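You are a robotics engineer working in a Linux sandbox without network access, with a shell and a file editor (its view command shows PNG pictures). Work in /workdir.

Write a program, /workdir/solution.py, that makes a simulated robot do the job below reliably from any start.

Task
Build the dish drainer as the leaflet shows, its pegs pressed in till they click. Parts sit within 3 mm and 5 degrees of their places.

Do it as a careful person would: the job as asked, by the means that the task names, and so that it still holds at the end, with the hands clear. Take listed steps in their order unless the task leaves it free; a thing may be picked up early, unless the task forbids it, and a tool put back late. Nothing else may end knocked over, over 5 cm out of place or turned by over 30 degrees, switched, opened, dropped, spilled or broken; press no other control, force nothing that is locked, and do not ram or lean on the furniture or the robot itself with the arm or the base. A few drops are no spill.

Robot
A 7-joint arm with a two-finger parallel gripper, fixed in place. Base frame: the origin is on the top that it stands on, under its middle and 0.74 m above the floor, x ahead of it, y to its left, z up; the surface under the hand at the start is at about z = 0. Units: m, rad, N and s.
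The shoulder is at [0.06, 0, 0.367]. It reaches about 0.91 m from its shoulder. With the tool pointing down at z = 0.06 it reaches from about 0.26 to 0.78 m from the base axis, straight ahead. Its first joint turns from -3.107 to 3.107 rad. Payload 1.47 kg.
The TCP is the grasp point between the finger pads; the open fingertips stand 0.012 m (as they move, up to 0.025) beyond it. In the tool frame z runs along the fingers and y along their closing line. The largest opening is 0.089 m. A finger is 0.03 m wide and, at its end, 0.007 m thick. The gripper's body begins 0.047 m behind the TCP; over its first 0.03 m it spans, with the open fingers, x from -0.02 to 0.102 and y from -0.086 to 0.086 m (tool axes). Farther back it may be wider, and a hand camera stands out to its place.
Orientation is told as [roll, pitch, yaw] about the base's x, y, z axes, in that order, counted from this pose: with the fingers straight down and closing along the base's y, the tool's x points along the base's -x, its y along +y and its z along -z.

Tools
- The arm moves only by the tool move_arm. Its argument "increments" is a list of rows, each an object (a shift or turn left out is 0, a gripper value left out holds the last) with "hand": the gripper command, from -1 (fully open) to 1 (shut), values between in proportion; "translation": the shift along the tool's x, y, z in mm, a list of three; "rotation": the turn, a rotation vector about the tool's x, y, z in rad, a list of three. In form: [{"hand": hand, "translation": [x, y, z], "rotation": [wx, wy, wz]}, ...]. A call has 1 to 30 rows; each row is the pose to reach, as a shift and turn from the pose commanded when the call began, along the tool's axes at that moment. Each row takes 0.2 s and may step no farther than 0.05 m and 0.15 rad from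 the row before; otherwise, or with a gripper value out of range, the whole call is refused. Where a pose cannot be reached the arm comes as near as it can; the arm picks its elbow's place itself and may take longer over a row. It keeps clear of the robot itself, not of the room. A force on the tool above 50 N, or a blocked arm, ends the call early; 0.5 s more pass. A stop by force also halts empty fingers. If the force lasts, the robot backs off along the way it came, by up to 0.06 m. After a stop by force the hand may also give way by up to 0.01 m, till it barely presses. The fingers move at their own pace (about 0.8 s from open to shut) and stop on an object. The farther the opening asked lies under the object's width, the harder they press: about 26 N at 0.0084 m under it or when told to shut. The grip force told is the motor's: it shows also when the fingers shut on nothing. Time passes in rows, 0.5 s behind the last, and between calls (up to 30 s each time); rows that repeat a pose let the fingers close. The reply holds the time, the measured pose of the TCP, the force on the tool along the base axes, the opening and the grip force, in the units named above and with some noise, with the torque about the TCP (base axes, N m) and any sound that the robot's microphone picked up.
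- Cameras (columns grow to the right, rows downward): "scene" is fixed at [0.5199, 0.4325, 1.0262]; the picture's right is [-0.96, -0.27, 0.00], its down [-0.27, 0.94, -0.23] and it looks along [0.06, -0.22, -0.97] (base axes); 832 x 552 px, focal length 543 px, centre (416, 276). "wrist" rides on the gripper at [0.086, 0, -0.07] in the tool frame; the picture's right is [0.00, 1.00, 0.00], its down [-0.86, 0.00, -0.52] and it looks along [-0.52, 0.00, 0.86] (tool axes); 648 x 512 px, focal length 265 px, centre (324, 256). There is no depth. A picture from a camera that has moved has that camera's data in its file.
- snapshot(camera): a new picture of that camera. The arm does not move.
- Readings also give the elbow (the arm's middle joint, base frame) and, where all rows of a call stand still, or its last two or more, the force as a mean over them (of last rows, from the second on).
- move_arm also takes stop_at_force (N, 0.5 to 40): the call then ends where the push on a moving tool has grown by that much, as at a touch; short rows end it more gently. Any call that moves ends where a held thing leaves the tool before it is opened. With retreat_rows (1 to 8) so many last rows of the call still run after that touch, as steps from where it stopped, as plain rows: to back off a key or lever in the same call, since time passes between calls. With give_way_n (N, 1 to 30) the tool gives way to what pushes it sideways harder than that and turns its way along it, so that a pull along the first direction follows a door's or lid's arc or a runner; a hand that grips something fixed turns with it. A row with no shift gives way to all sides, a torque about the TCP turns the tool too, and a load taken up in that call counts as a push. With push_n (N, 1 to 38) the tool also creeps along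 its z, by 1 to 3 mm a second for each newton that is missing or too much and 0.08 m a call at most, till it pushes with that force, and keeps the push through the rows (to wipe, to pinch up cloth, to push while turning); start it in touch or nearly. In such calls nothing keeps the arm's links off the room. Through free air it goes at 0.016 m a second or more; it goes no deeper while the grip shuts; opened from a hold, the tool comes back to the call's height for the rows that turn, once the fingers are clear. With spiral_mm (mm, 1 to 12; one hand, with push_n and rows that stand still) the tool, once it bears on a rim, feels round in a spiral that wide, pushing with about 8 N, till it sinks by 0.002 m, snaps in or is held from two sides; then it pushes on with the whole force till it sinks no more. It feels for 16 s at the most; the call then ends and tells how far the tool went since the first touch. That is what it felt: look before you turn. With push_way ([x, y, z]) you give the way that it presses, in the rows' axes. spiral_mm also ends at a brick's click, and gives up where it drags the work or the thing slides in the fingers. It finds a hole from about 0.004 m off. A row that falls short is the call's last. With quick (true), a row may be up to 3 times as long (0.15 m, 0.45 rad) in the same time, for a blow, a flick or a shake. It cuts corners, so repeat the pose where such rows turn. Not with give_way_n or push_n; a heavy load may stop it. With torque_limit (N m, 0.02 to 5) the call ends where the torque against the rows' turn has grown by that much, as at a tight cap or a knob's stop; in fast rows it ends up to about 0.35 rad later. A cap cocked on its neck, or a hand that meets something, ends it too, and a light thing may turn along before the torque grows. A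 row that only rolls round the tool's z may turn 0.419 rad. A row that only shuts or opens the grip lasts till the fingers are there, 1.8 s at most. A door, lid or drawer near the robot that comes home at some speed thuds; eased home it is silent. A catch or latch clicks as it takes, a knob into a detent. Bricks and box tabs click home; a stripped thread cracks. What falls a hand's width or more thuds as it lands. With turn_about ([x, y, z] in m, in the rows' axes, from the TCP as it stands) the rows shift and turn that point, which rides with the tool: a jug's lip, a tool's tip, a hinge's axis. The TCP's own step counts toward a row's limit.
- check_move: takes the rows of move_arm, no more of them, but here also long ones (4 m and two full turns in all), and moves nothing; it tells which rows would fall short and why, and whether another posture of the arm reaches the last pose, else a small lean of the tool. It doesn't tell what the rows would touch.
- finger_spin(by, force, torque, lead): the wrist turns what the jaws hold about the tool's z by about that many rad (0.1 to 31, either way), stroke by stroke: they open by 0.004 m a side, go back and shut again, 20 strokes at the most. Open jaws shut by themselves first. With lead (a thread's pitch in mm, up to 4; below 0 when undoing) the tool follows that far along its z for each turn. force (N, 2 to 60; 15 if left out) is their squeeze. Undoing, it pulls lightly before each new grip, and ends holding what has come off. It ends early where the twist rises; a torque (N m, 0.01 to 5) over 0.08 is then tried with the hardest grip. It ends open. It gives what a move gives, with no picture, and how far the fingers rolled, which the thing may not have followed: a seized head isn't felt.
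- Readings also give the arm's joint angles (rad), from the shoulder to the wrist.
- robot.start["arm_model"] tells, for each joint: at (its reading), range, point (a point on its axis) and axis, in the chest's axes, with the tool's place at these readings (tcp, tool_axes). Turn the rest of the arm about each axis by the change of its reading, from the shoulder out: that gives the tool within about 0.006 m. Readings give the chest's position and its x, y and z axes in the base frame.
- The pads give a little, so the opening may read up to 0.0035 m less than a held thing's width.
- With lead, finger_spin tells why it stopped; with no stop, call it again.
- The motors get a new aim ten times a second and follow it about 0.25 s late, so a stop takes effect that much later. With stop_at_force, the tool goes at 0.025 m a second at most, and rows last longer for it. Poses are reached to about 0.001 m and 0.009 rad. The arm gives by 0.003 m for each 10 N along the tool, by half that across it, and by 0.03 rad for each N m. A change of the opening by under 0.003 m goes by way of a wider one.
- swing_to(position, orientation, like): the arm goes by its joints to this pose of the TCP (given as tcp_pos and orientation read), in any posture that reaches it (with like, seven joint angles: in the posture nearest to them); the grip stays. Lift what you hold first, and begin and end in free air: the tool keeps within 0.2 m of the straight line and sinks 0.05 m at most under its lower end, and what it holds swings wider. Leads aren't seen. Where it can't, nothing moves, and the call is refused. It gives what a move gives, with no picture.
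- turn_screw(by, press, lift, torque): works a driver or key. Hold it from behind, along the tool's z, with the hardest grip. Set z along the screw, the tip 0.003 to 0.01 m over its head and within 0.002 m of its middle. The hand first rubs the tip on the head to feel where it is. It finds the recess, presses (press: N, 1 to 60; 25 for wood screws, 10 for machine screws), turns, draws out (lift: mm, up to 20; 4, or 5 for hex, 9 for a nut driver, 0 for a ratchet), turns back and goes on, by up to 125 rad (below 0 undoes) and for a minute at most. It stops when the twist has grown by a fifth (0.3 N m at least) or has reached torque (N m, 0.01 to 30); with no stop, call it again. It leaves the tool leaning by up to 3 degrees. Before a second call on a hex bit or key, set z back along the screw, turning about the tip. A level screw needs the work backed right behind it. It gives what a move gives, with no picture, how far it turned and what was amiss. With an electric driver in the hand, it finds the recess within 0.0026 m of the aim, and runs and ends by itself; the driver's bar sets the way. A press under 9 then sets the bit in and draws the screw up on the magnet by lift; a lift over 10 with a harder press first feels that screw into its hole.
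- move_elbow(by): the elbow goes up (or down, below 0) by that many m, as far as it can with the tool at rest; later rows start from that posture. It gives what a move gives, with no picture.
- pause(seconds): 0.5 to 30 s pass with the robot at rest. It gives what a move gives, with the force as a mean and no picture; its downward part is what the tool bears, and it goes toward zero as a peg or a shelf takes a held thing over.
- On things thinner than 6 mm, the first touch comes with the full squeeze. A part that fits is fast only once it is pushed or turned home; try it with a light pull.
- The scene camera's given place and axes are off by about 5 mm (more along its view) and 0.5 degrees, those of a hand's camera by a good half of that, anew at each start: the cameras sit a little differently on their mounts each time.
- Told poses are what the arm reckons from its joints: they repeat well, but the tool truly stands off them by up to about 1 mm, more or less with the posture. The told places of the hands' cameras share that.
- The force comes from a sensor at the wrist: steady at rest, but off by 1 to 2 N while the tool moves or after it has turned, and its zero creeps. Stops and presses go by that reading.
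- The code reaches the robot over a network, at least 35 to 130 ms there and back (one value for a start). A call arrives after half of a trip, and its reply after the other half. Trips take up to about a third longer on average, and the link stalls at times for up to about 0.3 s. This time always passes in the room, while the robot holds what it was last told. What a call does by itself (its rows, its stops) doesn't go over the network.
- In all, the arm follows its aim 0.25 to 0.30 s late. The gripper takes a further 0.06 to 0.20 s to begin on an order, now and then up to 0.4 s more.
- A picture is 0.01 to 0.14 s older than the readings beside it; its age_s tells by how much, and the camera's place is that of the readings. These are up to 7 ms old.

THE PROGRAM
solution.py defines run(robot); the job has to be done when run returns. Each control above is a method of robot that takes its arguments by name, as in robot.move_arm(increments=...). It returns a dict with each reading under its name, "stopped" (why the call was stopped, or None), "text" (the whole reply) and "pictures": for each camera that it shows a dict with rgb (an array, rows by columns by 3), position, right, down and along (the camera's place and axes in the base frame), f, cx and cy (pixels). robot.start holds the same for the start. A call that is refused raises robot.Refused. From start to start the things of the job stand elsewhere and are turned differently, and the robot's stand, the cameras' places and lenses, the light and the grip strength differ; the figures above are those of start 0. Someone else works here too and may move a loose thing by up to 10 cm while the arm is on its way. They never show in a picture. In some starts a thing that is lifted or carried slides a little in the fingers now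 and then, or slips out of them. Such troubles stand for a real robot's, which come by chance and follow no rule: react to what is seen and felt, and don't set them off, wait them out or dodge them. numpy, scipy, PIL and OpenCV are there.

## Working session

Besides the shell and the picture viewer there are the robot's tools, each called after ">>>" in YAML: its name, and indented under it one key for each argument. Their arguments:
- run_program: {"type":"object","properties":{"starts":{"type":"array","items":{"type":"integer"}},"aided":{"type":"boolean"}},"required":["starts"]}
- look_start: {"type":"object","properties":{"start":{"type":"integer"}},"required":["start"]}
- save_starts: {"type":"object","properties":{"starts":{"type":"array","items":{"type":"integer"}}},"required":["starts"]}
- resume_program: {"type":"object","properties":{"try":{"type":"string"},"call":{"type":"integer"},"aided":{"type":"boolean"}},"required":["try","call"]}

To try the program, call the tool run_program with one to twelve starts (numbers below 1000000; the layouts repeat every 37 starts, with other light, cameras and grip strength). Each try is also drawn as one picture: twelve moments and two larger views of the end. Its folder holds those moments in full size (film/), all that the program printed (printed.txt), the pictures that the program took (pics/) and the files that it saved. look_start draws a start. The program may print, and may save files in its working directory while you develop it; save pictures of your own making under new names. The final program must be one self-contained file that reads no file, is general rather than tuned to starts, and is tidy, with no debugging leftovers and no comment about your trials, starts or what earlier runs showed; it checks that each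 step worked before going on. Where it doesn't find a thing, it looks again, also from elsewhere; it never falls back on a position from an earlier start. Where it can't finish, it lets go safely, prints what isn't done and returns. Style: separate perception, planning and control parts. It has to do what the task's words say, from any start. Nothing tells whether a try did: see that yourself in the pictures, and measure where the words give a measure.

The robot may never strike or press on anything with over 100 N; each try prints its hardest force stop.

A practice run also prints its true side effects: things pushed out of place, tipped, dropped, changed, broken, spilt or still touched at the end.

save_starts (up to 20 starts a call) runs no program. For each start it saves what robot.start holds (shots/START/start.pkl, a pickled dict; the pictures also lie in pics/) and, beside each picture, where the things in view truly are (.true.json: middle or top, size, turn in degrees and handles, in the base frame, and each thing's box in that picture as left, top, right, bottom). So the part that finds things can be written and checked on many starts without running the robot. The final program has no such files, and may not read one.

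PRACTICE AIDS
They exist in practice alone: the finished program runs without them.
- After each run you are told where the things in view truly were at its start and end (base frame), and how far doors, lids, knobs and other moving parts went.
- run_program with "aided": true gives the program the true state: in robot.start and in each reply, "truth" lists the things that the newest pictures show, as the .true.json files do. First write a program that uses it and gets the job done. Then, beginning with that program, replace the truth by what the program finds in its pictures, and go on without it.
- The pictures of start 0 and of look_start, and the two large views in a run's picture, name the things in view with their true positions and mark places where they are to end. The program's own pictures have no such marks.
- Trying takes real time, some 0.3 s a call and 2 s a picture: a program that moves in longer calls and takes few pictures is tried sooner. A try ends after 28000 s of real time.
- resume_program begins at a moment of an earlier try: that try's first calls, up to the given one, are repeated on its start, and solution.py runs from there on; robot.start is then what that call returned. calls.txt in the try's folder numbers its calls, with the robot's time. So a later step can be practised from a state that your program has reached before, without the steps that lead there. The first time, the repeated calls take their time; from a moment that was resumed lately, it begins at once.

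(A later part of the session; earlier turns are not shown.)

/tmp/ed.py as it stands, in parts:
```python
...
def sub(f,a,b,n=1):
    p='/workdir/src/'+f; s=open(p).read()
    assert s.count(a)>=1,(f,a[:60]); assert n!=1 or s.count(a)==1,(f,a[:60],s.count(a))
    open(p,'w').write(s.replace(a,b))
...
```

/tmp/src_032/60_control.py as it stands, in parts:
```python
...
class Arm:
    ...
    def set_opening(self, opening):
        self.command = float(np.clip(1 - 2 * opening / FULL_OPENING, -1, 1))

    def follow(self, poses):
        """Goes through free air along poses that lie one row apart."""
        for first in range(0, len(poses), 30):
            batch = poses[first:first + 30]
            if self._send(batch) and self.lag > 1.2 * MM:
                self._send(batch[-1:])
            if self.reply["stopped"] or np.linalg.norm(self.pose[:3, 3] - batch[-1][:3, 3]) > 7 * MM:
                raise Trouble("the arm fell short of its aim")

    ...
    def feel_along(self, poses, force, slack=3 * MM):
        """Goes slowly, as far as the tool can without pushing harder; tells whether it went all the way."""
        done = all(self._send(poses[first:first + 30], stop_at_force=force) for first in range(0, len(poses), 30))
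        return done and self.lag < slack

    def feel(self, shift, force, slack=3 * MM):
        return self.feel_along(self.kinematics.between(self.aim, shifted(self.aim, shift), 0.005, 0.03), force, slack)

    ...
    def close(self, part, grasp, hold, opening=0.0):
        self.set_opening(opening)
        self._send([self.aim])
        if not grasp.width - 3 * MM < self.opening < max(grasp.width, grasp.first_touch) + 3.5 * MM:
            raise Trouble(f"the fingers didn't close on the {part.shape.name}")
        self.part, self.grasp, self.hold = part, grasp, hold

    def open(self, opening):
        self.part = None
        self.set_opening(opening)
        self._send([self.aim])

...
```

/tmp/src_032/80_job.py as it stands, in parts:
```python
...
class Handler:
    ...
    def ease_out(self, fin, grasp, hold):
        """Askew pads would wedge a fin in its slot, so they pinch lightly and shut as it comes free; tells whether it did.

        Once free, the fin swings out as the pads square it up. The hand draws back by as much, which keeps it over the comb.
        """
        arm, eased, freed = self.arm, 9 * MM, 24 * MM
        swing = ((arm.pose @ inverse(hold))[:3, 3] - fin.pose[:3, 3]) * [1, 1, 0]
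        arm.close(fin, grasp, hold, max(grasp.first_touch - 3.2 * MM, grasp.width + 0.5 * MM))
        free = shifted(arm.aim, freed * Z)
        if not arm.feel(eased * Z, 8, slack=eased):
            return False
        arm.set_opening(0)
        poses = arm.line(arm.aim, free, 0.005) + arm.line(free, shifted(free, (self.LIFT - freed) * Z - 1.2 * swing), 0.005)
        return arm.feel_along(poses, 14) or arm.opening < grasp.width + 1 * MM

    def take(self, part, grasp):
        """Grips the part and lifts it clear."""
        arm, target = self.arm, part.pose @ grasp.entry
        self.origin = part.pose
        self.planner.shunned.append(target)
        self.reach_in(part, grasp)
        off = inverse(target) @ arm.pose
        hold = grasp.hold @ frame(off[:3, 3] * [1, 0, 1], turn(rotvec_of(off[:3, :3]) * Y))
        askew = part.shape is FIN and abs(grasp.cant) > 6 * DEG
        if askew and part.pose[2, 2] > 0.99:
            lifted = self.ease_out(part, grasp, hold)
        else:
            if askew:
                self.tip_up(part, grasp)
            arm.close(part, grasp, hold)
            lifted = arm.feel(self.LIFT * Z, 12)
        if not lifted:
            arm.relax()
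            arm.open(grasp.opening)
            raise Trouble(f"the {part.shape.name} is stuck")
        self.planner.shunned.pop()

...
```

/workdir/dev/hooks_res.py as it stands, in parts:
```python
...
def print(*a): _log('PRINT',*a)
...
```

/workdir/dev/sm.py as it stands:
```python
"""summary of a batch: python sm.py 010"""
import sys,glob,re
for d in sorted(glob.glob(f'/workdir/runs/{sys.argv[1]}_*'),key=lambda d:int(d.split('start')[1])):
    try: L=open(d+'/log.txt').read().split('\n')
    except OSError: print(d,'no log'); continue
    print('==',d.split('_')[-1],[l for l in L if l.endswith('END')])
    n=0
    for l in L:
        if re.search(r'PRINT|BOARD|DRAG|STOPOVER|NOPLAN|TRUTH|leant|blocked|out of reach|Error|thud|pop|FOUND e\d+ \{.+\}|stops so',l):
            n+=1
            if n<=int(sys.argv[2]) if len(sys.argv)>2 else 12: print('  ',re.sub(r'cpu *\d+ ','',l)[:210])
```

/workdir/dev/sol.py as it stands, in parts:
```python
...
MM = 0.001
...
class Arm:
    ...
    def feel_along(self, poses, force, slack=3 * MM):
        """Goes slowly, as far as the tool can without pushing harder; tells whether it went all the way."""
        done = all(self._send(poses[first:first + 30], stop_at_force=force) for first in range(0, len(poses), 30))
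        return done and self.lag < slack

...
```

>>> run_program:
  starts: [81,82,87,225,88,89,90,91]
  aided: true

```text
start 81: the program ran to its end; ended at 453 s after 303 calls; force stops 0; side effects: none; picture: runs/032_start81/film.png
truly, at the start (base frame, m): slotted rail middle [0.33, 0.03, 0.022], turned -90.0 degrees; slotted rail middle [0.282, -0.03, 0.022], turned -91.0 degrees; plate fin middle [0.87, 0.045, 0.048], turned 180.0 degrees; plate fin middle [0.836, 0.045, 0.048], turned 180.0 degrees; plate fin middle [0.802, 0.045, 0.048], turned 180.0 degrees; plate fin middle [0.768, 0.045, 0.048], turned 180.0 degrees; plate fin middle [0.734, 0.045, 0.048], turned 180.0 degrees; cutlery pot middle [0.22, -0.105, 0.053], turned -2.0 degrees; cup peg middle [0.43, 0.182, 0.054], turned 180.0 degrees; cup peg middle [0.372, 0.182, 0.054], turned 180.0 degrees; cup peg middle [0.314, 0.182, 0.054], turned 180.0 degrees; cup peg middle [0.256, 0.182, 0.054], turned 180.0 degrees; cup peg middle [0.198, 0.182, 0.054], turned 180.0 degrees; drainer base middle [0.53, 0.03, 0.024], turned 180.0 degrees; grey work board middle [0.53, 0.065, 0.016], turned 180.0 degrees; dish drainer leaflet middle [0.531, -0.272, 0.133], turned 177.0 degrees
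truly, at the end (base frame, m): slotted rail middle [0.57, -0.042, 0.037], turned -180.0 degrees; slotted rail middle [0.57, 0.039, 0.037], turned 0.0 degrees; plate fin middle [0.638, -0.001, 0.066], turned 180.0 degrees; plate fin middle [0.604, -0.001, 0.066], turned -180.0 degrees; plate fin middle [0.571, -0.001, 0.066], turned -180.0 degrees; plate fin middle [0.536, -0.001, 0.066], turned -180.0 degrees; plate fin middle [0.503, -0.001, 0.066], turned -180.0 degrees; cutlery pot middle [0.421, -0.01, 0.071], turned -47.0 degrees; cup peg middle [0.647, 0.104, 0.07], turned 165.0 degrees; cup peg middle [0.589, 0.104, 0.069], turned 163.0 degrees; cup peg middle [0.53, 0.104, 0.069], turned 164.0 degrees; cup peg middle [0.473, 0.104, 0.069], turned 151.0 degrees; cup peg middle [0.414, 0.104, 0.069], turned 150.0 degrees; drainer base middle [0.53, 0.03, 0.024], turned -180.0 degrees; grey work board middle [0.53, 0.065, 0.016], turned -180.0 degrees; dish drainer leaflet middle [0.531, -0.272, 0.133], turned 177.0 degrees

start 82: the program ran to its end; ended at 409 s after 291 calls; force stops 0; side effects: none; picture: runs/032_start82/film.png
truly, at the start (base frame, m): slotted rail middle [0.33, 0.08, 0.022], turned -90.0 degrees; slotted rail middle [0.272, 0.08, 0.022], turned -90.0 degrees; plate fin middle [0.87, 0.095, 0.048], turned -180.0 degrees; plate fin middle [0.836, 0.095, 0.048], turned -180.0 degrees; plate fin middle [0.802, 0.095, 0.048], turned -180.0 degrees; plate fin middle [0.768, 0.095, 0.048], turned -180.0 degrees; plate fin middle [0.734, 0.095, 0.048], turned -180.0 degrees; cutlery pot middle [0.198, 0.055, 0.056], turned -180.0 degrees; cup peg middle [0.43, 0.232, 0.054], turned -180.0 degrees; cup peg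 middle [0.372, 0.232, 0.054], turned -180.0 degrees; cup peg middle [0.314, 0.232, 0.054], turned -180.0 degrees; cup peg middle [0.256, 0.232, 0.054], turned -180.0 degrees; cup peg middle [0.198, 0.232, 0.054], turned -180.0 degrees; dish drainer leaflet middle [0.628, -0.221, 0.133], turned 169.0 degrees; drainer base middle [0.53, 0.08, 0.024], turned -180.0 degrees
truly, at the end (base frame, m): slotted rail middle [0.57, 0.009, 0.037], turned -180.0 degrees; slotted rail middle [0.57, 0.089, 0.037], turned -180.0 degrees; plate fin middle [0.638, 0.049, 0.066], turned 180.0 degrees; plate fin middle [0.604, 0.049, 0.066], turned 180.0 degrees; plate fin middle [0.569, 0.049, 0.066], turned 180.0 degrees; plate fin middle [0.536, 0.049, 0.066], turned 180.0 degrees; plate fin middle [0.502, 0.049, 0.066], turned 180.0 degrees; cutlery pot middle [0.42, 0.04, 0.071], turned 123.0 degrees; cup peg middle [0.646, 0.154, 0.069], turned 164.0 degrees; cup peg middle [0.589, 0.154, 0.069], turned 164.0 degrees; cup peg middle [0.531, 0.155, 0.069], turned 151.0 degrees; cup peg middle [0.472, 0.154, 0.069], turned 150.0 degrees; cup peg middle [0.415, 0.154, 0.069], turned 152.0 degrees; drainer base middle [0.53, 0.08, 0.024], turned -180.0 degrees; grey work board middle [0.53, 0.115, 0.016], turned -180.0 degrees; dish drainer leaflet middle [0.628, -0.221, 0.133], turned 169.0 degrees

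start 87: the program ran to its end; ended at 478 s after 322 calls; force stops 0; side effects: none; picture: runs/032_start87/film.png
truly, at the start (base frame, m): slotted rail middle [0.33, -0.02, 0.022], turned -90.0 degrees; slotted rail middle [0.272, -0.02, 0.022], turned -90.0 degrees; plate fin middle [0.87, -0.005, 0.048], turned -180.0 degrees; plate fin middle [0.836, -0.005, 0.048], turned -180.0 degrees; plate fin middle [0.802, -0.005, 0.048], turned -180.0 degrees; plate fin middle [0.768, -0.005, 0.048], turned -180.0 degrees; plate fin middle [0.734, -0.005, 0.048], turned -180.0 degrees; cutlery pot middle [0.198, -0.045, 0.056], turned -180.0 degrees; cup peg middle [0.43, 0.132, 0.054], turned -180.0 degrees; cup peg middle [0.372, 0.132, 0.054], turned -180.0 degrees; cup peg middle [0.314, 0.132, 0.054], turned -180.0 degrees; cup peg middle [0.256, 0.132, 0.054], turned -180.0 degrees; cup peg middle [0.198, 0.132, 0.054], turned -180.0 degrees; drainer base middle [0.53, -0.02, 0.024], turned -180.0 degrees; grey work board middle [0.53, 0.015, 0.016], turned -180.0 degrees
truly, at the end (base frame, m): slotted rail middle [0.57, -0.092, 0.037], turned 0.0 degrees; slotted rail middle [0.57, -0.012, 0.037], turned 0.0 degrees; plate fin middle [0.638, -0.052, 0.066], turned 180.0 degrees; plate fin middle [0.604, -0.052, 0.066], turned 180.0 degrees; plate fin middle [0.57, -0.052, 0.066], turned 180.0 degrees; plate fin middle [0.536, -0.051, 0.066], turned 180.0 degrees; plate fin middle [0.502, -0.051, 0.066], turned 180.0 degrees; cutlery pot middle [0.421, -0.06, 0.071], turned 150.0 degrees; cup peg middle [0.647, 0.054, 0.069], turned 165.0 degrees; cup peg middle [0.588, 0.054, 0.069], turned 149.0 degrees; cup peg middle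 [0.531, 0.054, 0.069], turned 149.0 degrees; cup peg middle [0.472, 0.054, 0.069], turned 77.0 degrees; cup peg middle [0.415, 0.055, 0.069], turned 151.0 degrees; drainer base middle [0.53, -0.02, 0.024], turned 180.0 degrees; grey work board middle [0.53, 0.015, 0.016], turned -180.0 degrees; dish drainer leaflet middle [0.53, -0.305, 0.133], turned 179.0 degrees

start 225: the program ran to its end; ended at 411 s after 279 calls; force stops 0; side effects: none; picture: runs/032_start225/film.png
truly, at the start (base frame, m): slotted rail middle [0.33, 0.03, 0.022], turned -90.0 degrees; slotted rail middle [0.272, 0.03, 0.022], turned -90.0 degrees; plate fin middle [0.87, 0.045, 0.048], turned -180.0 degrees; plate fin middle [0.836, 0.045, 0.048], turned -180.0 degrees; plate fin middle [0.802, 0.045, 0.048], turned -180.0 degrees; plate fin middle [0.768, 0.045, 0.048], turned -180.0 degrees; plate fin middle [0.734, 0.045, 0.048], turned -180.0 degrees; cutlery pot middle [0.198, 0.005, 0.056], turned -180.0 degrees; cup peg middle [0.43, 0.182, 0.054], turned -180.0 degrees; cup peg middle [0.372, 0.182, 0.054], turned -180.0 degrees; cup peg middle [0.314, 0.182, 0.054], turned -180.0 degrees; cup peg middle [0.256, 0.182, 0.054], turned -180.0 degrees; cup peg middle [0.198, 0.182, 0.054], turned -180.0 degrees; dish drainer leaflet middle [0.542, -0.231, 0.133], turned 172.0 degrees; drainer base middle [0.53, 0.03, 0.024], turned -180.0 degrees
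truly, at the end (base frame, m): slotted rail middle [0.57, -0.042, 0.037], turned -180.0 degrees; slotted rail middle [0.571, 0.039, 0.037], turned 0.0 degrees; plate fin middle [0.639, -0.001, 0.066], turned 180.0 degrees; plate fin middle [0.605, -0.001, 0.066], turned -180.0 degrees; plate fin middle [0.57, -0.001, 0.066], turned -180.0 degrees; plate fin middle [0.537, -0.001, 0.066], turned -180.0 degrees; plate fin middle [0.503, -0.001, 0.066], turned -180.0 degrees; cutlery pot middle [0.421, -0.01, 0.071], turned 135.0 degrees; cup peg middle [0.646, 0.104, 0.069], turned 165.0 degrees; cup peg middle [0.588, 0.104, 0.069], turned 165.0 degrees; cup peg middle [0.531, 0.104, 0.069], turned 164.0 degrees; cup peg middle [0.473, 0.104, 0.069], turned 150.0 degrees; cup peg middle [0.415, 0.104, 0.069], turned 137.0 degrees; drainer base middle [0.53, 0.03, 0.024], turned -180.0 degrees; grey work board middle [0.53, 0.065, 0.016], turned -180.0 degrees; dish drainer leaflet middle [0.542, -0.231, 0.133], turned 172.0 degrees

start 88: the program ran to its end; ended at 460 s after 301 calls; force stops 0; side effects: none; picture: runs/032_start88/film.png
truly, at the start (base frame, m): slotted rail middle [0.33, 0.08, 0.022], turned -90.0 degrees; slotted rail middle [0.272, 0.08, 0.022], turned -90.0 degrees; plate fin middle [0.87, 0.095, 0.048], turned -180.0 degrees; plate fin middle [0.836, 0.095, 0.048], turned -180.0 degrees; plate fin middle [0.802, 0.095, 0.048], turned -180.0 degrees; plate fin middle [0.768, 0.095, 0.048], turned -180.0 degrees; plate fin middle [0.734, 0.095, 0.048], turned -180.0 degrees; cutlery pot middle [0.198, 0.055, 0.056], turned -180.0 degrees; cup peg middle [0.43, 0.232, 0.054], turned -180.0 degrees; cup peg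 middle [0.372, 0.232, 0.054], turned -180.0 degrees; cup peg middle [0.314, 0.232, 0.054], turned -180.0 degrees; cup peg middle [0.256, 0.232, 0.054], turned -180.0 degrees; cup peg middle [0.198, 0.232, 0.054], turned -180.0 degrees; drainer base middle [0.53, 0.08, 0.024], turned -180.0 degrees; grey work board middle [0.53, 0.115, 0.016], turned -180.0 degrees; dish drainer leaflet middle [0.49, -0.172, 0.133], turned 178.0 degrees
truly, at the end (base frame, m): slotted rail middle [0.57, 0.009, 0.037], turned 180.0 degrees; slotted rail middle [0.57, 0.089, 0.037], turned 0.0 degrees; plate fin middle [0.638, 0.049, 0.066], turned -180.0 degrees; plate fin middle [0.604, 0.048, 0.066], turned -180.0 degrees; plate fin middle [0.57, 0.049, 0.066], turned -180.0 degrees; plate fin middle [0.536, 0.049, 0.066], turned -180.0 degrees; plate fin middle [0.502, 0.049, 0.066], turned -180.0 degrees; cutlery pot middle [0.421, 0.04, 0.071], turned 121.0 degrees; cup peg middle [0.647, 0.155, 0.069], turned 163.0 degrees; cup peg middle [0.589, 0.154, 0.069], turned 164.0 degrees; cup peg middle [0.531, 0.155, 0.069], turned 151.0 degrees; cup peg middle [0.473, 0.155, 0.069], turned 151.0 degrees; cup peg middle [0.415, 0.155, 0.069], turned 153.0 degrees; drainer base middle [0.53, 0.08, 0.024], turned -180.0 degrees; grey work board middle [0.53, 0.115, 0.016], turned -180.0 degrees; dish drainer leaflet middle [0.49, -0.172, 0.133], turned 178.0 degrees

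start 89: the program ran to its end; ended at 415 s after 283 calls; force stops 0; side effects: none; picture: runs/032_start89/film.png
truly, at the start (base frame, m): slotted rail middle [0.496, 0.306, 0.014], turned 171.0 degrees; slotted rail middle [0.272, 0.08, 0.022], turned -90.0 degrees; plate fin middle [0.87, 0.095, 0.048], turned -180.0 degrees; plate fin middle [0.836, 0.095, 0.048], turned -180.0 degrees; plate fin middle [0.802, 0.095, 0.048], turned -180.0 degrees; plate fin middle [0.768, 0.095, 0.048], turned -180.0 degrees; plate fin middle [0.734, 0.095, 0.048], turned -180.0 degrees; cutlery pot middle [0.198, 0.055, 0.056], turned -180.0 degrees; cup peg middle [0.43, 0.232, 0.054], turned -180.0 degrees; cup peg middle [0.372, 0.232, 0.054], turned -180.0 degrees; cup peg middle [0.314, 0.232, 0.054], turned -180.0 degrees; cup peg middle [0.256, 0.232, 0.054], turned -180.0 degrees; cup peg middle [0.198, 0.232, 0.054], turned -180.0 degrees
truly, at the end (base frame, m): slotted rail middle [0.57, 0.009, 0.037], turned -180.0 degrees; slotted rail middle [0.57, 0.089, 0.037], turned 0.0 degrees; plate fin middle [0.638, 0.049, 0.066], turned -180.0 degrees; plate fin middle [0.605, 0.049, 0.066], turned -180.0 degrees; plate fin middle [0.571, 0.049, 0.066], turned -180.0 degrees; plate fin middle [0.537, 0.049, 0.066], turned -180.0 degrees; plate fin middle [0.502, 0.049, 0.066], turned -180.0 degrees; cutlery pot middle [0.421, 0.04, 0.071], turned 122.0 degrees; cup peg middle [0.647, 0.154, 0.069], turned 162.0 degrees; cup peg middle [0.589, 0.154, 0.069], turned 164.0 degrees; cup peg middle [0.531, 0.154, 0.069], turned 151.0 degrees; cup peg middle [0.473, 0.154, 0.069], turned 150.0 degrees; cup peg middle [0.415, 0.155, 0.069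], turned 152.0 degrees; drainer base middle [0.53, 0.08, 0.024], turned 180.0 degrees; grey work board middle [0.53, 0.115, 0.016], turned -180.0 degrees; dish drainer leaflet middle [0.53, -0.24, 0.133], turned 180.0 degrees

start 90: the program ran to its end; ended at 449 s after 313 calls; force stops 0; side effects: none; picture: runs/032_start90/film.png
truly, at the start (base frame, m): slotted rail middle [0.33, 0.03, 0.022], turned -90.0 degrees; slotted rail middle [0.272, 0.03, 0.022], turned -90.0 degrees; plate fin middle [0.87, 0.045, 0.048], turned -180.0 degrees; plate fin middle [0.836, 0.045, 0.048], turned -180.0 degrees; plate fin middle [0.802, 0.045, 0.048], turned -180.0 degrees; plate fin middle [0.768, 0.045, 0.048], turned -180.0 degrees; plate fin middle [0.734, 0.045, 0.048], turned -180.0 degrees; cutlery pot middle [0.198, 0.005, 0.056], turned -180.0 degrees; cup peg middle [0.43, 0.182, 0.054], turned -180.0 degrees; cup peg middle [0.372, 0.182, 0.054], turned -180.0 degrees; cup peg middle [0.314, 0.182, 0.054], turned -180.0 degrees; cup peg middle [0.256, 0.182, 0.054], turned -180.0 degrees; cup peg middle [0.198, 0.182, 0.054], turned -180.0 degrees; drainer base middle [0.53, 0.03, 0.024], turned -180.0 degrees; grey work board middle [0.53, 0.065, 0.016], turned -180.0 degrees; dish drainer leaflet middle [0.633, -0.281, 0.133], turned -167.0 degrees
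truly, at the end (base frame, m): slotted rail middle [0.57, -0.042, 0.037], turned 180.0 degrees; slotted rail middle [0.57, 0.039, 0.037], turned 0.0 degrees; plate fin middle [0.638, -0.001, 0.066], turned 180.0 degrees; plate fin middle [0.604, -0.001, 0.066], turned -180.0 degrees; plate fin middle [0.57, -0.001, 0.066], turned 180.0 degrees; plate fin middle [0.536, -0.001, 0.066], turned 180.0 degrees; plate fin middle [0.502, -0.001, 0.066], turned 180.0 degrees; cutlery pot middle [0.421, -0.011, 0.071], turned 135.0 degrees; cup peg middle [0.647, 0.104, 0.069], turned 164.0 degrees; cup peg middle [0.588, 0.104, 0.069], turned 164.0 degrees; cup peg middle [0.531, 0.104, 0.07], turned 164.0 degrees; cup peg middle [0.472, 0.104, 0.069], turned 150.0 degrees; cup peg middle [0.414, 0.104, 0.069], turned 136.0 degrees; drainer base middle [0.53, 0.03, 0.024], turned 180.0 degrees; grey work board middle [0.53, 0.065, 0.016], turned -180.0 degrees; dish drainer leaflet middle [0.633, -0.281, 0.133], turned -167.0 degrees

start 91: the program ran to its end; ended at 408 s after 278 calls; force stops 0; side effects: none; picture: runs/032_start91/film.png
truly, at the start (base frame, m): slotted rail middle [0.33, 0.03, 0.022], turned -90.0 degrees; slotted rail middle [0.273, -0.024, 0.022], turned 100.0 degrees; plate fin middle [0.87, 0.045, 0.048], turned -180.0 degrees; plate fin middle [0.836, 0.045, 0.048], turned -180.0 degrees; plate fin middle [0.802, 0.045, 0.048], turned -180.0 degrees; plate fin middle [0.768, 0.045, 0.048], turned -180.0 degrees; plate fin middle [0.734, 0.045, 0.048], turned -180.0 degrees; cutlery pot middle [0.198, 0.005, 0.056], turned -180.0 degrees; cup peg middle [0.43, 0.182, 0.054], turned -180.0 degrees; cup peg middle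 [0.372, 0.182, 0.054], turned -180.0 degrees; cup peg middle [0.314, 0.182, 0.054], turned -180.0 degrees; cup peg middle [0.256, 0.182, 0.054], turned -180.0 degrees; cup peg middle [0.198, 0.182, 0.054], turned -180.0 degrees; drainer base middle [0.53, 0.03, 0.024], turned -180.0 degrees; grey work board middle [0.53, 0.065, 0.016], turned -180.0 degrees
truly, at the end (base frame, m): slotted rail middle [0.57, -0.042, 0.037], turned -180.0 degrees; slotted rail middle [0.57, 0.039, 0.037], turned -180.0 degrees; plate fin middle [0.638, -0.001, 0.066], turned 180.0 degrees; plate fin middle [0.604, -0.001, 0.066], turned 180.0 degrees; plate fin middle [0.569, -0.001, 0.066], turned 180.0 degrees; plate fin middle [0.536, -0.001, 0.066], turned 180.0 degrees; plate fin middle [0.502, -0.001, 0.066], turned -180.0 degrees; cutlery pot middle [0.421, -0.011, 0.071], turned 135.0 degrees; cup peg middle [0.646, 0.104, 0.069], turned 164.0 degrees; cup peg middle [0.588, 0.104, 0.069], turned 164.0 degrees; cup peg middle [0.53, 0.104, 0.069], turned 164.0 degrees; cup peg middle [0.473, 0.104, 0.069], turned 150.0 degrees; cup peg middle [0.415, 0.104, 0.069], turned 136.0 degrees; drainer base middle [0.53, 0.03, 0.024], turned 180.0 degrees; grey work board middle [0.53, 0.065, 0.016], turned -180.0 degrees; dish drainer leaflet middle [0.581, -0.272, 0.133], turned 171.0 degrees
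```

```bash
cd /workdir; python3 dev/sm.py 032 14; cd runs; for s in 81 82 87 88 89; do echo start $s; grep -E " w 0.00[56]" 032_start$s/log.txt | sed -E 's/.*c([0-9]+) cpu.*w (0\.00[0-9]+) ([0-9.]+) .*/\1:\3/' | tr '\n' ' '; echo; done; grep -h "sf\|stop_at_force': 14" 032_*/log.txt | sed 's/cpu *[0-9]* *\(\. \)\?//; s/stop_at_force/sf/; s/move_/m/' | grep "0.8[2-6]" | cut -c1-170
```

```text
== start81 ['452.9 c303 cpu 55 END']
    54.0 c28 TRUTH elsewhere slotted rail [0.347, 0.096, 0.022] -89.0 0
    54.0 c28 PRINT Looking again: the rail is not where it was.
   452.9 c303 PRINT The drainer is built.
== start82 ['408.8 c291 cpu 51 END']
   408.8 c291 PRINT The drainer is built.
== start87 ['477.9 c322 cpu 73 END']
   357.8 c248 PRINT Looking again: the peg slipped out of the fingers.
   364.8 c253 TRUTH elsewhere cup peg [0.297, 0.08, 0.016] 31.0 89
   477.9 c322 PRINT The drainer is built.
== start88 ['459.5 c301 cpu 51 END']
   459.5 c301 PRINT The drainer is built.
== start89 ['415.3 c283 cpu 50 END']
   415.3 c283 PRINT The drainer is built.
== start90 ['448.6 c313 cpu 60 END']
    83.0 c49 PRINT Looking again: the rail slipped out of the fingers.
    91.3 c54 TRUTH elsewhere slotted rail [0.271, 0.031, 0.022] -90.0 0
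   448.6 c313 PRINT The drainer is built.
== start91 ['407.7 c278 cpu 49 END']
   407.7 c278 PRINT The drainer is built.
== start225 ['411.2 c279 cpu 50 END']
   411.2 c279 PRINT The drainer is built.
start 81
92:21.9 93:22.0 94:21.9 96:22.5 97:22.2 98:22.5 111:21.8 112:22.1 113:22.4 115:21.9 116:22.1 130:22.6 131:22.6 133:22.7 134:23.2 149:22.2 150:21.7 152:22.1 153:22.1 168:22.7 169:22.6 171:21.9 172:22.7 173:22.7 
start 82
71:20.7 72:20.7 73:19.9 75:20.1 76:20.5 89:20.4 90:20.3 91:20.7 93:20.3 94:20.6 95:20.4 96:20.5 110:20.5 111:20.7 112:20.8 113:20.5 114:19.8 115:20.2 117:20.6 118:20.2 119:20.4 120:20.3 121:20.8 136:16.2 137:15.7 139:15.7 140:15.9 156:4.6 157:4.7 159:5.2 160:5.3 
start 87
67:26.9 68:27.4 69:26.9 71:26.8 72:27.2 73:27.3 74:27.0 86:26.9 87:27.5 88:27.5 90:27.3 91:27.1 92:27.1 93:26.6 107:27.3 108:27.4 110:27.2 111:27.2 112:26.9 113:27.2 114:26.8 128:27.3 129:27.1 131:27.7 132:27.5 133:26.9 148:27.7 149:27.5 151:27.3 152:27.1 
start 88
73:26.4 74:26.6 75:26.3 77:26.3 78:26.5 91:26.3 92:26.3 93:26.2 95:25.9 96:26.4 97:26.1 98:26.0 113:25.9 114:26.1 115:26.2 116:25.7 118:26.5 119:25.7 120:26.1 134:25.9 135:26.6 137:26.2 138:26.5 139:26.7 153:25.7 154:26.1 156:25.9 157:26.1 
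start 89
66:21.0 67:21.0 68:21.0 70:21.4 71:21.7 84:20.8 85:20.9 86:21.1 88:21.1 89:20.9 90:21.7 104:20.7 105:20.8 107:21.1 108:21.4 123:21.3 124:21.8 126:21.0 127:21.3 142:11.4 143:11.2 144:10.7 146:11.3 147:11.0 148:10.5 
226.2 c143 m 10 {'sf': 14} [0.8384, 0.0451, 0.113] F [0.4, 0.0, -0.4] w 0.0061 27.0 q3 -0.056 lag [-0.7, -0.2, 0.1]
266.8 c168 m 10 {'sf': 14} [0.8351, 0.0435, 0.1115] F [-0.6, 0.1, -1.1] w 0.006 22.7 q3 -0.005 lag [-0.6, -0.3, -0.8]
229.4 c156 m 10 {'sf': 14} [0.8345, 0.095, 0.1117] F [0.0, -0.1, 0.1] w 0.006 4.6 q3 -0.026 lag [-0.3, 0.6, 0.1]
223.3 c148 m 10 {'sf': 14} [0.8374, -0.0047, 0.1123] F [-0.1, 0.0, -0.4] w 0.0061 27.7 q3 -0.016 lag [-0.6, -0.1, -0.3]
249.2 c153 m 10 {'sf': 14} [0.8335, 0.0946, 0.1118] F [0.2, 0.3, -1.1] w 0.006 25.7 q3 -0.016 lag [0.2, -0.1, -0.1]
221.8 c142 m 10 {'sf': 14} [0.8336, 0.095, 0.1109] F [0.2, -0.7, -0.4] w 0.0061 11.4 q3 -0.019 lag [-0.5, 0.0, -0.4]
271.9 c179 m 11 {'sf': 14} [0.8357, 0.0446, 0.1103] F [0.0, 0.1, -0.6] w 0.0059 15.5 q3 -0.01 lag [0.2, 0.1, -0.1]
219.3 c142 m 9 {'sf': 14} [0.8368, 0.0448, 0.1134] F [-0.2, 0.2, 0.0] w 0.0059 11.2 q3 0.005 lag [-0.4, 0.2, 0.4]
```

```bash
cd /workdir; cat > solution.py <<'E'
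def run(robot):
    def go(*hands):
        r=robot.move_arm(increments=[{"hand":h} for h in hands]); print(hands,r['t'],r['width'],r['gripper_force'],r['stopped'])
    print(robot.start['width'],robot.start['gripper_force'])
    go(1.0); go(1.0,1.0,1.0); go(0.99); go(1.0); go(0.96); go(1.0); go(0.925); go(1.0); go(0.9); go(1.0); go(0.88); go(1.0)
E
```

```text
(no output)
```

>>> resume_program:
  try: "032_start82"
  call: 156

```text
start 82: the program ran to its end; ended at 240 s after 12 calls; force stops 0; side effects: rack fin0 is still touched; picture: runs/033_start82/film.png
truly, at the start (base frame, m): slotted rail middle [0.33, 0.08, 0.022], turned -90.0 degrees; slotted rail middle [0.272, 0.08, 0.022], turned -90.0 degrees; plate fin middle [0.87, 0.095, 0.048], turned -180.0 degrees; plate fin middle [0.836, 0.095, 0.048], turned -180.0 degrees; plate fin middle [0.802, 0.095, 0.048], turned -180.0 degrees; plate fin middle [0.768, 0.095, 0.048], turned -180.0 degrees; plate fin middle [0.734, 0.095, 0.048], turned -180.0 degrees; cutlery pot middle [0.198, 0.055, 0.056], turned -180.0 degrees; cup peg middle [0.43, 0.232, 0.054], turned -180.0 degrees; cup peg middle [0.372, 0.232, 0.054], turned -180.0 degrees; cup peg middle [0.314, 0.232, 0.054], turned -180.0 degrees; cup peg middle [0.256, 0.232, 0.054], turned -180.0 degrees; cup peg middle [0.198, 0.232, 0.054], turned -180.0 degrees; dish drainer leaflet middle [0.628, -0.221, 0.133], turned 169.0 degrees; drainer base middle [0.53, 0.08, 0.024], turned -180.0 degrees
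truly, at the end (base frame, m): slotted rail middle [0.57, 0.008, 0.037], turned -180.0 degrees; slotted rail middle [0.57, 0.089, 0.037], turned -180.0 degrees; plate fin middle [0.858, 0.096, 0.063], turned -180.0 degrees; plate fin middle [0.604, 0.049, 0.066], turned -180.0 degrees; plate fin middle [0.569, 0.049, 0.066], turned 180.0 degrees; plate fin middle [0.536, 0.049, 0.066], turned 180.0 degrees; plate fin middle [0.502, 0.049, 0.066], turned 180.0 degrees; cutlery pot middle [0.198, 0.055, 0.056], turned -180.0 degrees; cup peg middle [0.43, 0.232, 0.054], turned -180.0 degrees; cup peg middle [0.372, 0.232, 0.054], turned -180.0 degrees; cup peg middle [0.314, 0.232, 0.054], turned -180.0 degrees; cup peg middle [0.256, 0.232, 0.054], turned -180.0 degrees; cup peg middle [0.198, 0.232, 0.054], turned -180.0 degrees; grey work board middle [0.53, 0.115, 0.016], turned -180.0 degrees; drainer base middle [0.53, 0.08, 0.024], turned -180.0 degrees; dish drainer leaflet middle [0.628, -0.221, 0.133], turned 169.0 degrees
0.006 4.6
(1.0,) 230.2 0.006 4.9 None
(1.0, 1.0, 1.0) 231.4 0.006 5.2 None
(0.99,) 232.1 0.006 5.1 None
(1.0,) 232.9 0.006 4.5 None
(0.96,) 233.9 0.006 20.6 None
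(1.0,) 234.6 0.006 21.0 None
(0.925,) 235.4 0.006 20.2 None
(1.0,) 236.2 0.006 20.0 None
(0.9,) 237.0 0.006 19.8 None
(1.0,) 237.7 0.006 21.1 None
(0.88,) 239.0 0.006 17.8 None
(1.0,) 239.8 0.006 17.8 None
```

```bash
cd /workdir; cat > solution.py <<'E'
def run(robot):
    def go(*hands):
        r=robot.move_arm(increments=[{"hand":h} for h in hands]); print(hands,r['t'],r['width'],r['gripper_force'],r['stopped'])
    def see(): print([(t['centre'],t['tilt']) for t in robot.snapshot(camera='wrist')['truth'] if t['name']=='plate fin' and t['centre'][0]>0.8])
    see(); go(0.96); see(); go(1.0); see(); go(0.96); see(); go(0.925); see(); go(1.0); see(); go(0.9); see()
E
```

```text
(no output)
```

>>> resume_program:
  try: "032_start82"
  call: 156
  aided: true

```text
start 82: the program ran to its end; ended at 235 s after 13 calls; force stops 0; side effects: rack fin0 is still touched; picture: runs/034_start82/film.png
truly, at the start (base frame, m): slotted rail middle [0.33, 0.08, 0.022], turned -90.0 degrees; slotted rail middle [0.272, 0.08, 0.022], turned -90.0 degrees; plate fin middle [0.87, 0.095, 0.048], turned -180.0 degrees; plate fin middle [0.836, 0.095, 0.048], turned -180.0 degrees; plate fin middle [0.802, 0.095, 0.048], turned -180.0 degrees; plate fin middle [0.768, 0.095, 0.048], turned -180.0 degrees; plate fin middle [0.734, 0.095, 0.048], turned -180.0 degrees; cutlery pot middle [0.198, 0.055, 0.056], turned -180.0 degrees; cup peg middle [0.43, 0.232, 0.054], turned -180.0 degrees; cup peg middle [0.372, 0.232, 0.054], turned -180.0 degrees; cup peg middle [0.314, 0.232, 0.054], turned -180.0 degrees; cup peg middle [0.256, 0.232, 0.054], turned -180.0 degrees; cup peg middle [0.198, 0.232, 0.054], turned -180.0 degrees; dish drainer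 leaflet middle [0.628, -0.221, 0.133], turned 169.0 degrees; drainer base middle [0.53, 0.08, 0.024], turned -180.0 degrees
truly, at the end (base frame, m): slotted rail middle [0.57, 0.008, 0.037], turned -180.0 degrees; slotted rail middle [0.57, 0.089, 0.037], turned -180.0 degrees; plate fin middle [0.853, 0.096, 0.073], turned -180.0 degrees; plate fin middle [0.604, 0.049, 0.066], turned -180.0 degrees; plate fin middle [0.569, 0.049, 0.066], turned 180.0 degrees; plate fin middle [0.536, 0.049, 0.066], turned 180.0 degrees; plate fin middle [0.502, 0.049, 0.066], turned 180.0 degrees; cutlery pot middle [0.198, 0.055, 0.056], turned -180.0 degrees; cup peg middle [0.43, 0.232, 0.054], turned -180.0 degrees; cup peg middle [0.372, 0.232, 0.054], turned -180.0 degrees; cup peg middle [0.314, 0.232, 0.054], turned -180.0 degrees; cup peg middle [0.256, 0.232, 0.054], turned -180.0 degrees; cup peg middle [0.198, 0.232, 0.054], turned -180.0 degrees; grey work board middle [0.53, 0.115, 0.016], turned -180.0 degrees; drainer base middle [0.53, 0.08, 0.024], turned -180.0 degrees; dish drainer leaflet middle [0.628, -0.221, 0.133], turned 169.0 degrees
[([0.853, 0.096, 0.073], 26)]
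(0.96,) 230.5 0.006 20.6 None
[([0.853, 0.096, 0.073], 26)]
(1.0,) 231.3 0.006 20.2 None
[([0.853, 0.096, 0.073], 26)]
(0.96,) 232.1 0.006 20.0 None
[([0.853, 0.096, 0.073], 26)]
(0.925,) 232.9 0.006 20.7 None
[([0.853, 0.096, 0.073], 26)]
(1.0,) 233.8 0.006 20.1 None
[([0.853, 0.096, 0.073], 26)]
(0.9,) 234.6 0.006 20.4 None
[([0.853, 0.096, 0.073], 26)]
```

```bash
cd /workdir; cat > solution.py <<'E'
def run(robot):
    r=robot.move_arm(increments=[{"hand":0.96,"translation":[0,0,-10*k]} for k in (1,2,3)]); print(r['t'],r['width'],r['gripper_force'],r['stopped'])
    r=robot.move_arm(increments=[{"hand":0.96,"translation":[0,0,-5*k]} for k in (1,2,3)]); print(r['t'],r['width'],r['gripper_force'],r['stopped'])
    r=robot.move_arm(increments=[{"hand":1,"translation":[0,0,-5*k]} for k in (1,2,3)]); print(r['t'],r['width'],r['gripper_force'],r['stopped'])
E
grep -n "stop_at_force': 14" runs/032_start{89,90,91}/log.txt | cut -c1-150
```

```text
runs/032_start89/log.txt:127:165.6 c104 cpu 30    . move_ 7 {'stop_at_force': 14} [0.7903, 0.096, 0.1141] F [-0.1, -0.1, -0.4] w 0.0061 20.7 q3 0.016 
runs/032_start89/log.txt:150:192.8 c123 cpu 32    . move_ 8 {'stop_at_force': 14} [0.8132, 0.0961, 0.114] F [0.4, -0.1, 0.1] w 0.0061 21.3 q3 0.017 la
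runs/032_start89/log.txt:173:221.8 c142 cpu 36    . move_ 10 {'stop_at_force': 14} [0.8336, 0.095, 0.1109] F [0.2, -0.7, -0.4] w 0.0061 11.4 q3 -0.019
runs/032_start90/log.txt:166:210.2 c133 cpu 40    . move_ 6 {'stop_at_force': 14} [0.8013, 0.0452, 0.1095] F [0.1, -0.1, 2.5] w 0.0059 27.1 q3 0.021 s
runs/032_start90/log.txt:168:212.5 c135 cpu 40    . move_ 4 {'stop_at_force': 14} [0.7903, 0.0443, 0.1112] F [0.1, 0.4, -0.4] w 0.0059 27.6 q3 0.021 l
runs/032_start90/log.txt:197:243.0 c160 cpu 43    . move_ 7 {'stop_at_force': 14} [0.8141, 0.0442, 0.1117] F [-0.2, 0.3, -0.6] w 0.0059 27.2 q3 0.031 
runs/032_start90/log.txt:220:271.9 c179 cpu 46    . move_ 11 {'stop_at_force': 14} [0.8357, 0.0446, 0.1103] F [0.0, 0.1, -0.6] w 0.0059 15.5 q3 -0.01 
runs/032_start91/log.txt:127:165.7 c104 cpu 29    . move_ 5 {'stop_at_force': 14} [0.7904, 0.0443, 0.114] F [-0.2, -0.3, -0.4] w 0.0059 15.2 q3 0.019 
runs/032_start91/log.txt:149:191.9 c122 cpu 32    . move_ 7 {'stop_at_force': 14} [0.8128, 0.0447, 0.115] F [0.4, 0.0, -0.4] w 0.0059 17.0 q3 0.03 lag
runs/032_start91/log.txt:173:219.3 c142 cpu 35    . move_ 9 {'stop_at_force': 14} [0.8368, 0.0448, 0.1134] F [-0.2, 0.2, 0.0] w 0.0059 11.2 q3 0.005 l
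```

>>> resume_program:
  try: "032_start82"
  call: 156

```text
start 82: the program ran to its end; ended at 233 s after 3 calls; force stops 0; side effects: rack fin0 is still touched; picture: runs/035_start82/film.png
truly, at the start (base frame, m): slotted rail middle [0.33, 0.08, 0.022], turned -90.0 degrees; slotted rail middle [0.272, 0.08, 0.022], turned -90.0 degrees; plate fin middle [0.87, 0.095, 0.048], turned -180.0 degrees; plate fin middle [0.836, 0.095, 0.048], turned -180.0 degrees; plate fin middle [0.802, 0.095, 0.048], turned -180.0 degrees; plate fin middle [0.768, 0.095, 0.048], turned -180.0 degrees; plate fin middle [0.734, 0.095, 0.048], turned -180.0 degrees; cutlery pot middle [0.198, 0.055, 0.056], turned -180.0 degrees; cup peg middle [0.43, 0.232, 0.054], turned -180.0 degrees; cup peg middle [0.372, 0.232, 0.054], turned -180.0 degrees; cup peg middle [0.314, 0.232, 0.054], turned -180.0 degrees; cup peg middle [0.256, 0.232, 0.054], turned -180.0 degrees; cup peg middle [0.198, 0.232, 0.054], turned -180.0 degrees; dish drainer leaflet middle [0.628, -0.221, 0.133], turned 169.0 degrees; drainer base middle [0.53, 0.08, 0.024], turned -180.0 degrees
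truly, at the end (base frame, m): slotted rail middle [0.57, 0.008, 0.037], turned -180.0 degrees; slotted rail middle [0.57, 0.089, 0.037], turned -180.0 degrees; plate fin middle [0.827, 0.096, 0.127], turned -180.0 degrees; plate fin middle [0.604, 0.049, 0.066], turned -180.0 degrees; plate fin middle [0.569, 0.049, 0.066], turned 180.0 degrees; plate fin middle [0.536, 0.049, 0.066], turned 180.0 degrees; plate fin middle [0.502, 0.049, 0.066], turned 180.0 degrees; cutlery pot middle [0.198, 0.055, 0.056], turned -180.0 degrees; cup peg middle [0.43, 0.232, 0.054], turned -180.0 degrees; cup peg middle [0.372, 0.232, 0.054], turned -180.0 degrees; cup peg middle [0.314, 0.232, 0.054], turned -180.0 degrees; cup peg middle [0.256, 0.232, 0.054], turned -180.0 degrees; cup peg middle [0.198, 0.232, 0.054], turned -180.0 degrees; grey work board middle [0.53, 0.115, 0.016], turned -180.0 degrees; drainer base middle [0.53, 0.08, 0.024], turned -180.0 degrees; dish drainer leaflet middle [0.628, -0.221, 0.133], turned 169.0 degrees
230.7 0.006 20.4 None
231.9 0.006 20.4 None
233.1 0.006 20.0 None
```

>>> resume_program:
  try: "032_start89"
  call: 142

```text
start 89: the program ran to its end; ended at 226 s after 3 calls; force stops 0; side effects: rack fin0 is still touched; picture: runs/036_start89/film.png
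truly, at the start (base frame, m): slotted rail middle [0.496, 0.306, 0.014], turned 171.0 degrees; slotted rail middle [0.272, 0.08, 0.022], turned -90.0 degrees; plate fin middle [0.87, 0.095, 0.048], turned -180.0 degrees; plate fin middle [0.836, 0.095, 0.048], turned -180.0 degrees; plate fin middle [0.802, 0.095, 0.048], turned -180.0 degrees; plate fin middle [0.768, 0.095, 0.048], turned -180.0 degrees; plate fin middle [0.734, 0.095, 0.048], turned -180.0 degrees; cutlery pot middle [0.198, 0.055, 0.056], turned -180.0 degrees; cup peg middle [0.43, 0.232, 0.054], turned -180.0 degrees; cup peg middle [0.372, 0.232, 0.054], turned -180.0 degrees; cup peg middle [0.314, 0.232, 0.054], turned -180.0 degrees; cup peg middle [0.256, 0.232, 0.054], turned -180.0 degrees; cup peg middle [0.198, 0.232, 0.054], turned -180.0 degrees
truly, at the end (base frame, m): slotted rail middle [0.57, 0.008, 0.037], turned -180.0 degrees; slotted rail middle [0.57, 0.089, 0.037], turned 0.0 degrees; plate fin middle [0.825, 0.096, 0.13], turned -180.0 degrees; plate fin middle [0.605, 0.049, 0.066], turned -180.0 degrees; plate fin middle [0.571, 0.049, 0.066], turned -180.0 degrees; plate fin middle [0.537, 0.049, 0.066], turned -180.0 degrees; plate fin middle [0.502, 0.049, 0.066], turned -180.0 degrees; cutlery pot middle [0.198, 0.055, 0.056], turned -180.0 degrees; cup peg middle [0.43, 0.232, 0.054], turned -180.0 degrees; cup peg middle [0.372, 0.232, 0.054], turned -180.0 degrees; cup peg middle [0.314, 0.232, 0.054], turned -180.0 degrees; cup peg middle [0.256, 0.232, 0.054], turned -180.0 degrees; cup peg middle [0.198, 0.232, 0.054], turned -180.0 degrees; grey work board middle [0.53, 0.115, 0.016], turned -180.0 degrees; drainer base middle [0.53, 0.08, 0.024],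 turned -180.0 degrees; dish drainer leaflet middle [0.53, -0.24, 0.133], turned 180.0 degrees
223.1 0.0061 21.4 None
224.3 0.0061 21.5 None
225.5 0.0061 21.5 None
```

```bash
cd /workdir/dev; cat > /tmp/e1.py <<'E'
exec(open('/tmp/ed.py').read())
sub('80_job.py','''        return arm.feel_along(poses, 14) or arm.opening < grasp.width + 1 * MM
''','''        lifted = arm.feel_along(poses, 14) or arm.opening < grasp.width + 1 * MM
        arm.renew_squeeze()
        return lifted
''')
sub('60_control.py','''    def follow(self, poses):''','''    def renew_squeeze(self):
        """Fingers that closed further on a part hold it less hard; a new order with the next move tightens them again."""
        self.set_opening(1.8 * MM)

    def follow(self, poses):''')
sub('80_job.py','''            arm.close(part, grasp, hold)
            lifted = arm.feel(self.LIFT * Z, 12)
''','''            arm.close(part, grasp, hold)
            lifted = arm.feel(self.LIFT * Z, 12)
''')
E
python3 /tmp/e1.py; cd ../runs; grep -h "HELD" 032_*/log.txt | sed 's/.*HELD//' | awk '{print}' | python3 -c "
import sys,re,ast
import numpy as np
for l in sys.stdin:
    m=re.match(r' e\d+ (\w+) ([\d.]+) d (\[.*?\]) err (\[.*?\]) tilt ([\d.]+)/(\d+)',l)
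    d,e=ast.literal_eval(m[3]),ast.literal_eval(m[4])
    if np.linalg.norm(d)>4 or np.linalg.norm(e)>4: print(l.strip())
"; python3 - <<'E'
import re,glob
for f in sorted(glob.glob('/workdir/runs/032_*/log.txt')):
    L=open(f).read().split('\n'); out=[]
    for i,l in enumerate(L):
        if 'INSERT' in l:
            p=[x for x in L[:i] if ' w ' in x][-1]; out.append(l.split('INSERT ')[1].split()[1][:3]+':'+re.search(r' w \S+ (\S+)',p)[1])
    print(f[-16:-8],' '.join(out))
E
```

```text
e27 fin 0.63 d [-0.2, -0.1, -7.6] err [-0.0, -0.2, -0.4] tilt 0.0/0
e31 fin 0.62 d [0.0, -0.3, -5.0] err [0.1, -0.9, 0.1] tilt 0.2/0
e29 fin 0.62 d [-0.2, -0.2, -7.6] err [0.1, -0.6, 0.0] tilt 0.5/1
e41 fin 0.63 d [-0.3, -0.1, -4.1] err [-0.6, -0.7, -0.7] tilt 0.7/0
e27 fin 0.66 d [0.3, -0.1, -6.0] err [-0.1, -0.2, 1.5] tilt 0.3/0
e29 fin 0.52 d [-0.7, 0.2, -6.1] err [-0.7, -1.1, -0.7] tilt 0.2/0
e41 fin 0.49 d [-0.8, -0.1, -6.1] err [-1.6, -0.7, 0.7] tilt 0.6/0
e55 peg 0.70 d [-2.2, -1.0, -3.5] err [-2.2, -0.2, -2.8] tilt 0.5/1
e61 peg 0.68 d [-1.4, -0.6, -2.4] err [-2.9, -0.0, -3.4] tilt 1.2/1
e79 peg 0.67 d [-1.8, -1.4, -4.3] err [-2.9, -0.7, -3.3] tilt 1.6/1
e27 fin 0.64 d [-0.2, -0.2, -5.1] err [-0.2, -0.0, -0.3] tilt 0.0/0
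e45 pot 0.76 d [-1.0, 0.8, -12.8] err [-1.0, 0.7, -0.3] tilt 1.9/1
e31 fin 0.65 d [0.2, 0.1, -8.5] err [0.4, -0.9, -1.0] tilt 0.1/1
start225 rai:28.0 rai:27.6 fin:26.9 fin:27.3 fin:26.8 fin:27.2 fin:27.1 pot:27.3 peg:28.4 peg:28.1 peg:28.0 peg:27.6 peg:28.1
_start81 rai:22.9 rai:22.8 fin:22.5 fin:22.1 fin:23.2 fin:22.1 fin:22.7 pot:22.9 peg:22.7 peg:23.0 peg:22.9 peg:23.1 peg:23.0
_start82 rai:20.6 rai:21.1 rai:21.4 fin:20.5 fin:20.4 fin:20.3 fin:15.9 fin:5.3 pot:20.4 peg:20.7 peg:20.4 peg:21.1 peg:21.1 peg:20.8
_start87 rai:27.7 rai:27.2 fin:27.3 fin:27.1 fin:27.2 fin:27.5 fin:27.1 pot:27.7 peg:28.2 peg:28.2 peg:27.7 peg:28.3 peg:28.2
_start88 rai:27.1 rai:27.3 rai:26.5 fin:26.5 fin:26.1 fin:26.1 fin:26.7 fin:26.1 pot:26.8 pot:26.5 peg:26.5 peg:26.6 peg:27.3 peg:26.6 peg:27.0
_start89 rai:21.6 rai:21.8 fin:21.7 fin:20.9 fin:21.4 fin:21.3 fin:10.5 pot:21.4 peg:21.7 peg:21.8 peg:21.8 peg:22.5 peg:22.1
_start90 rai:27.7 rai:27.8 fin:26.8 fin:27.3 fin:27.3 fin:27.2 fin:15.6 pot:27.6 peg:27.9 peg:28.3 peg:28.4 peg:27.6 peg:27.7
_start91 rai:28.1 rai:27.7 fin:27.6 fin:27.2 fin:15.1 fin:17.9 fin:11.1 pot:27.5 peg:27.7 peg:27.5 peg:27.7 peg:27.8 peg:28.3
```

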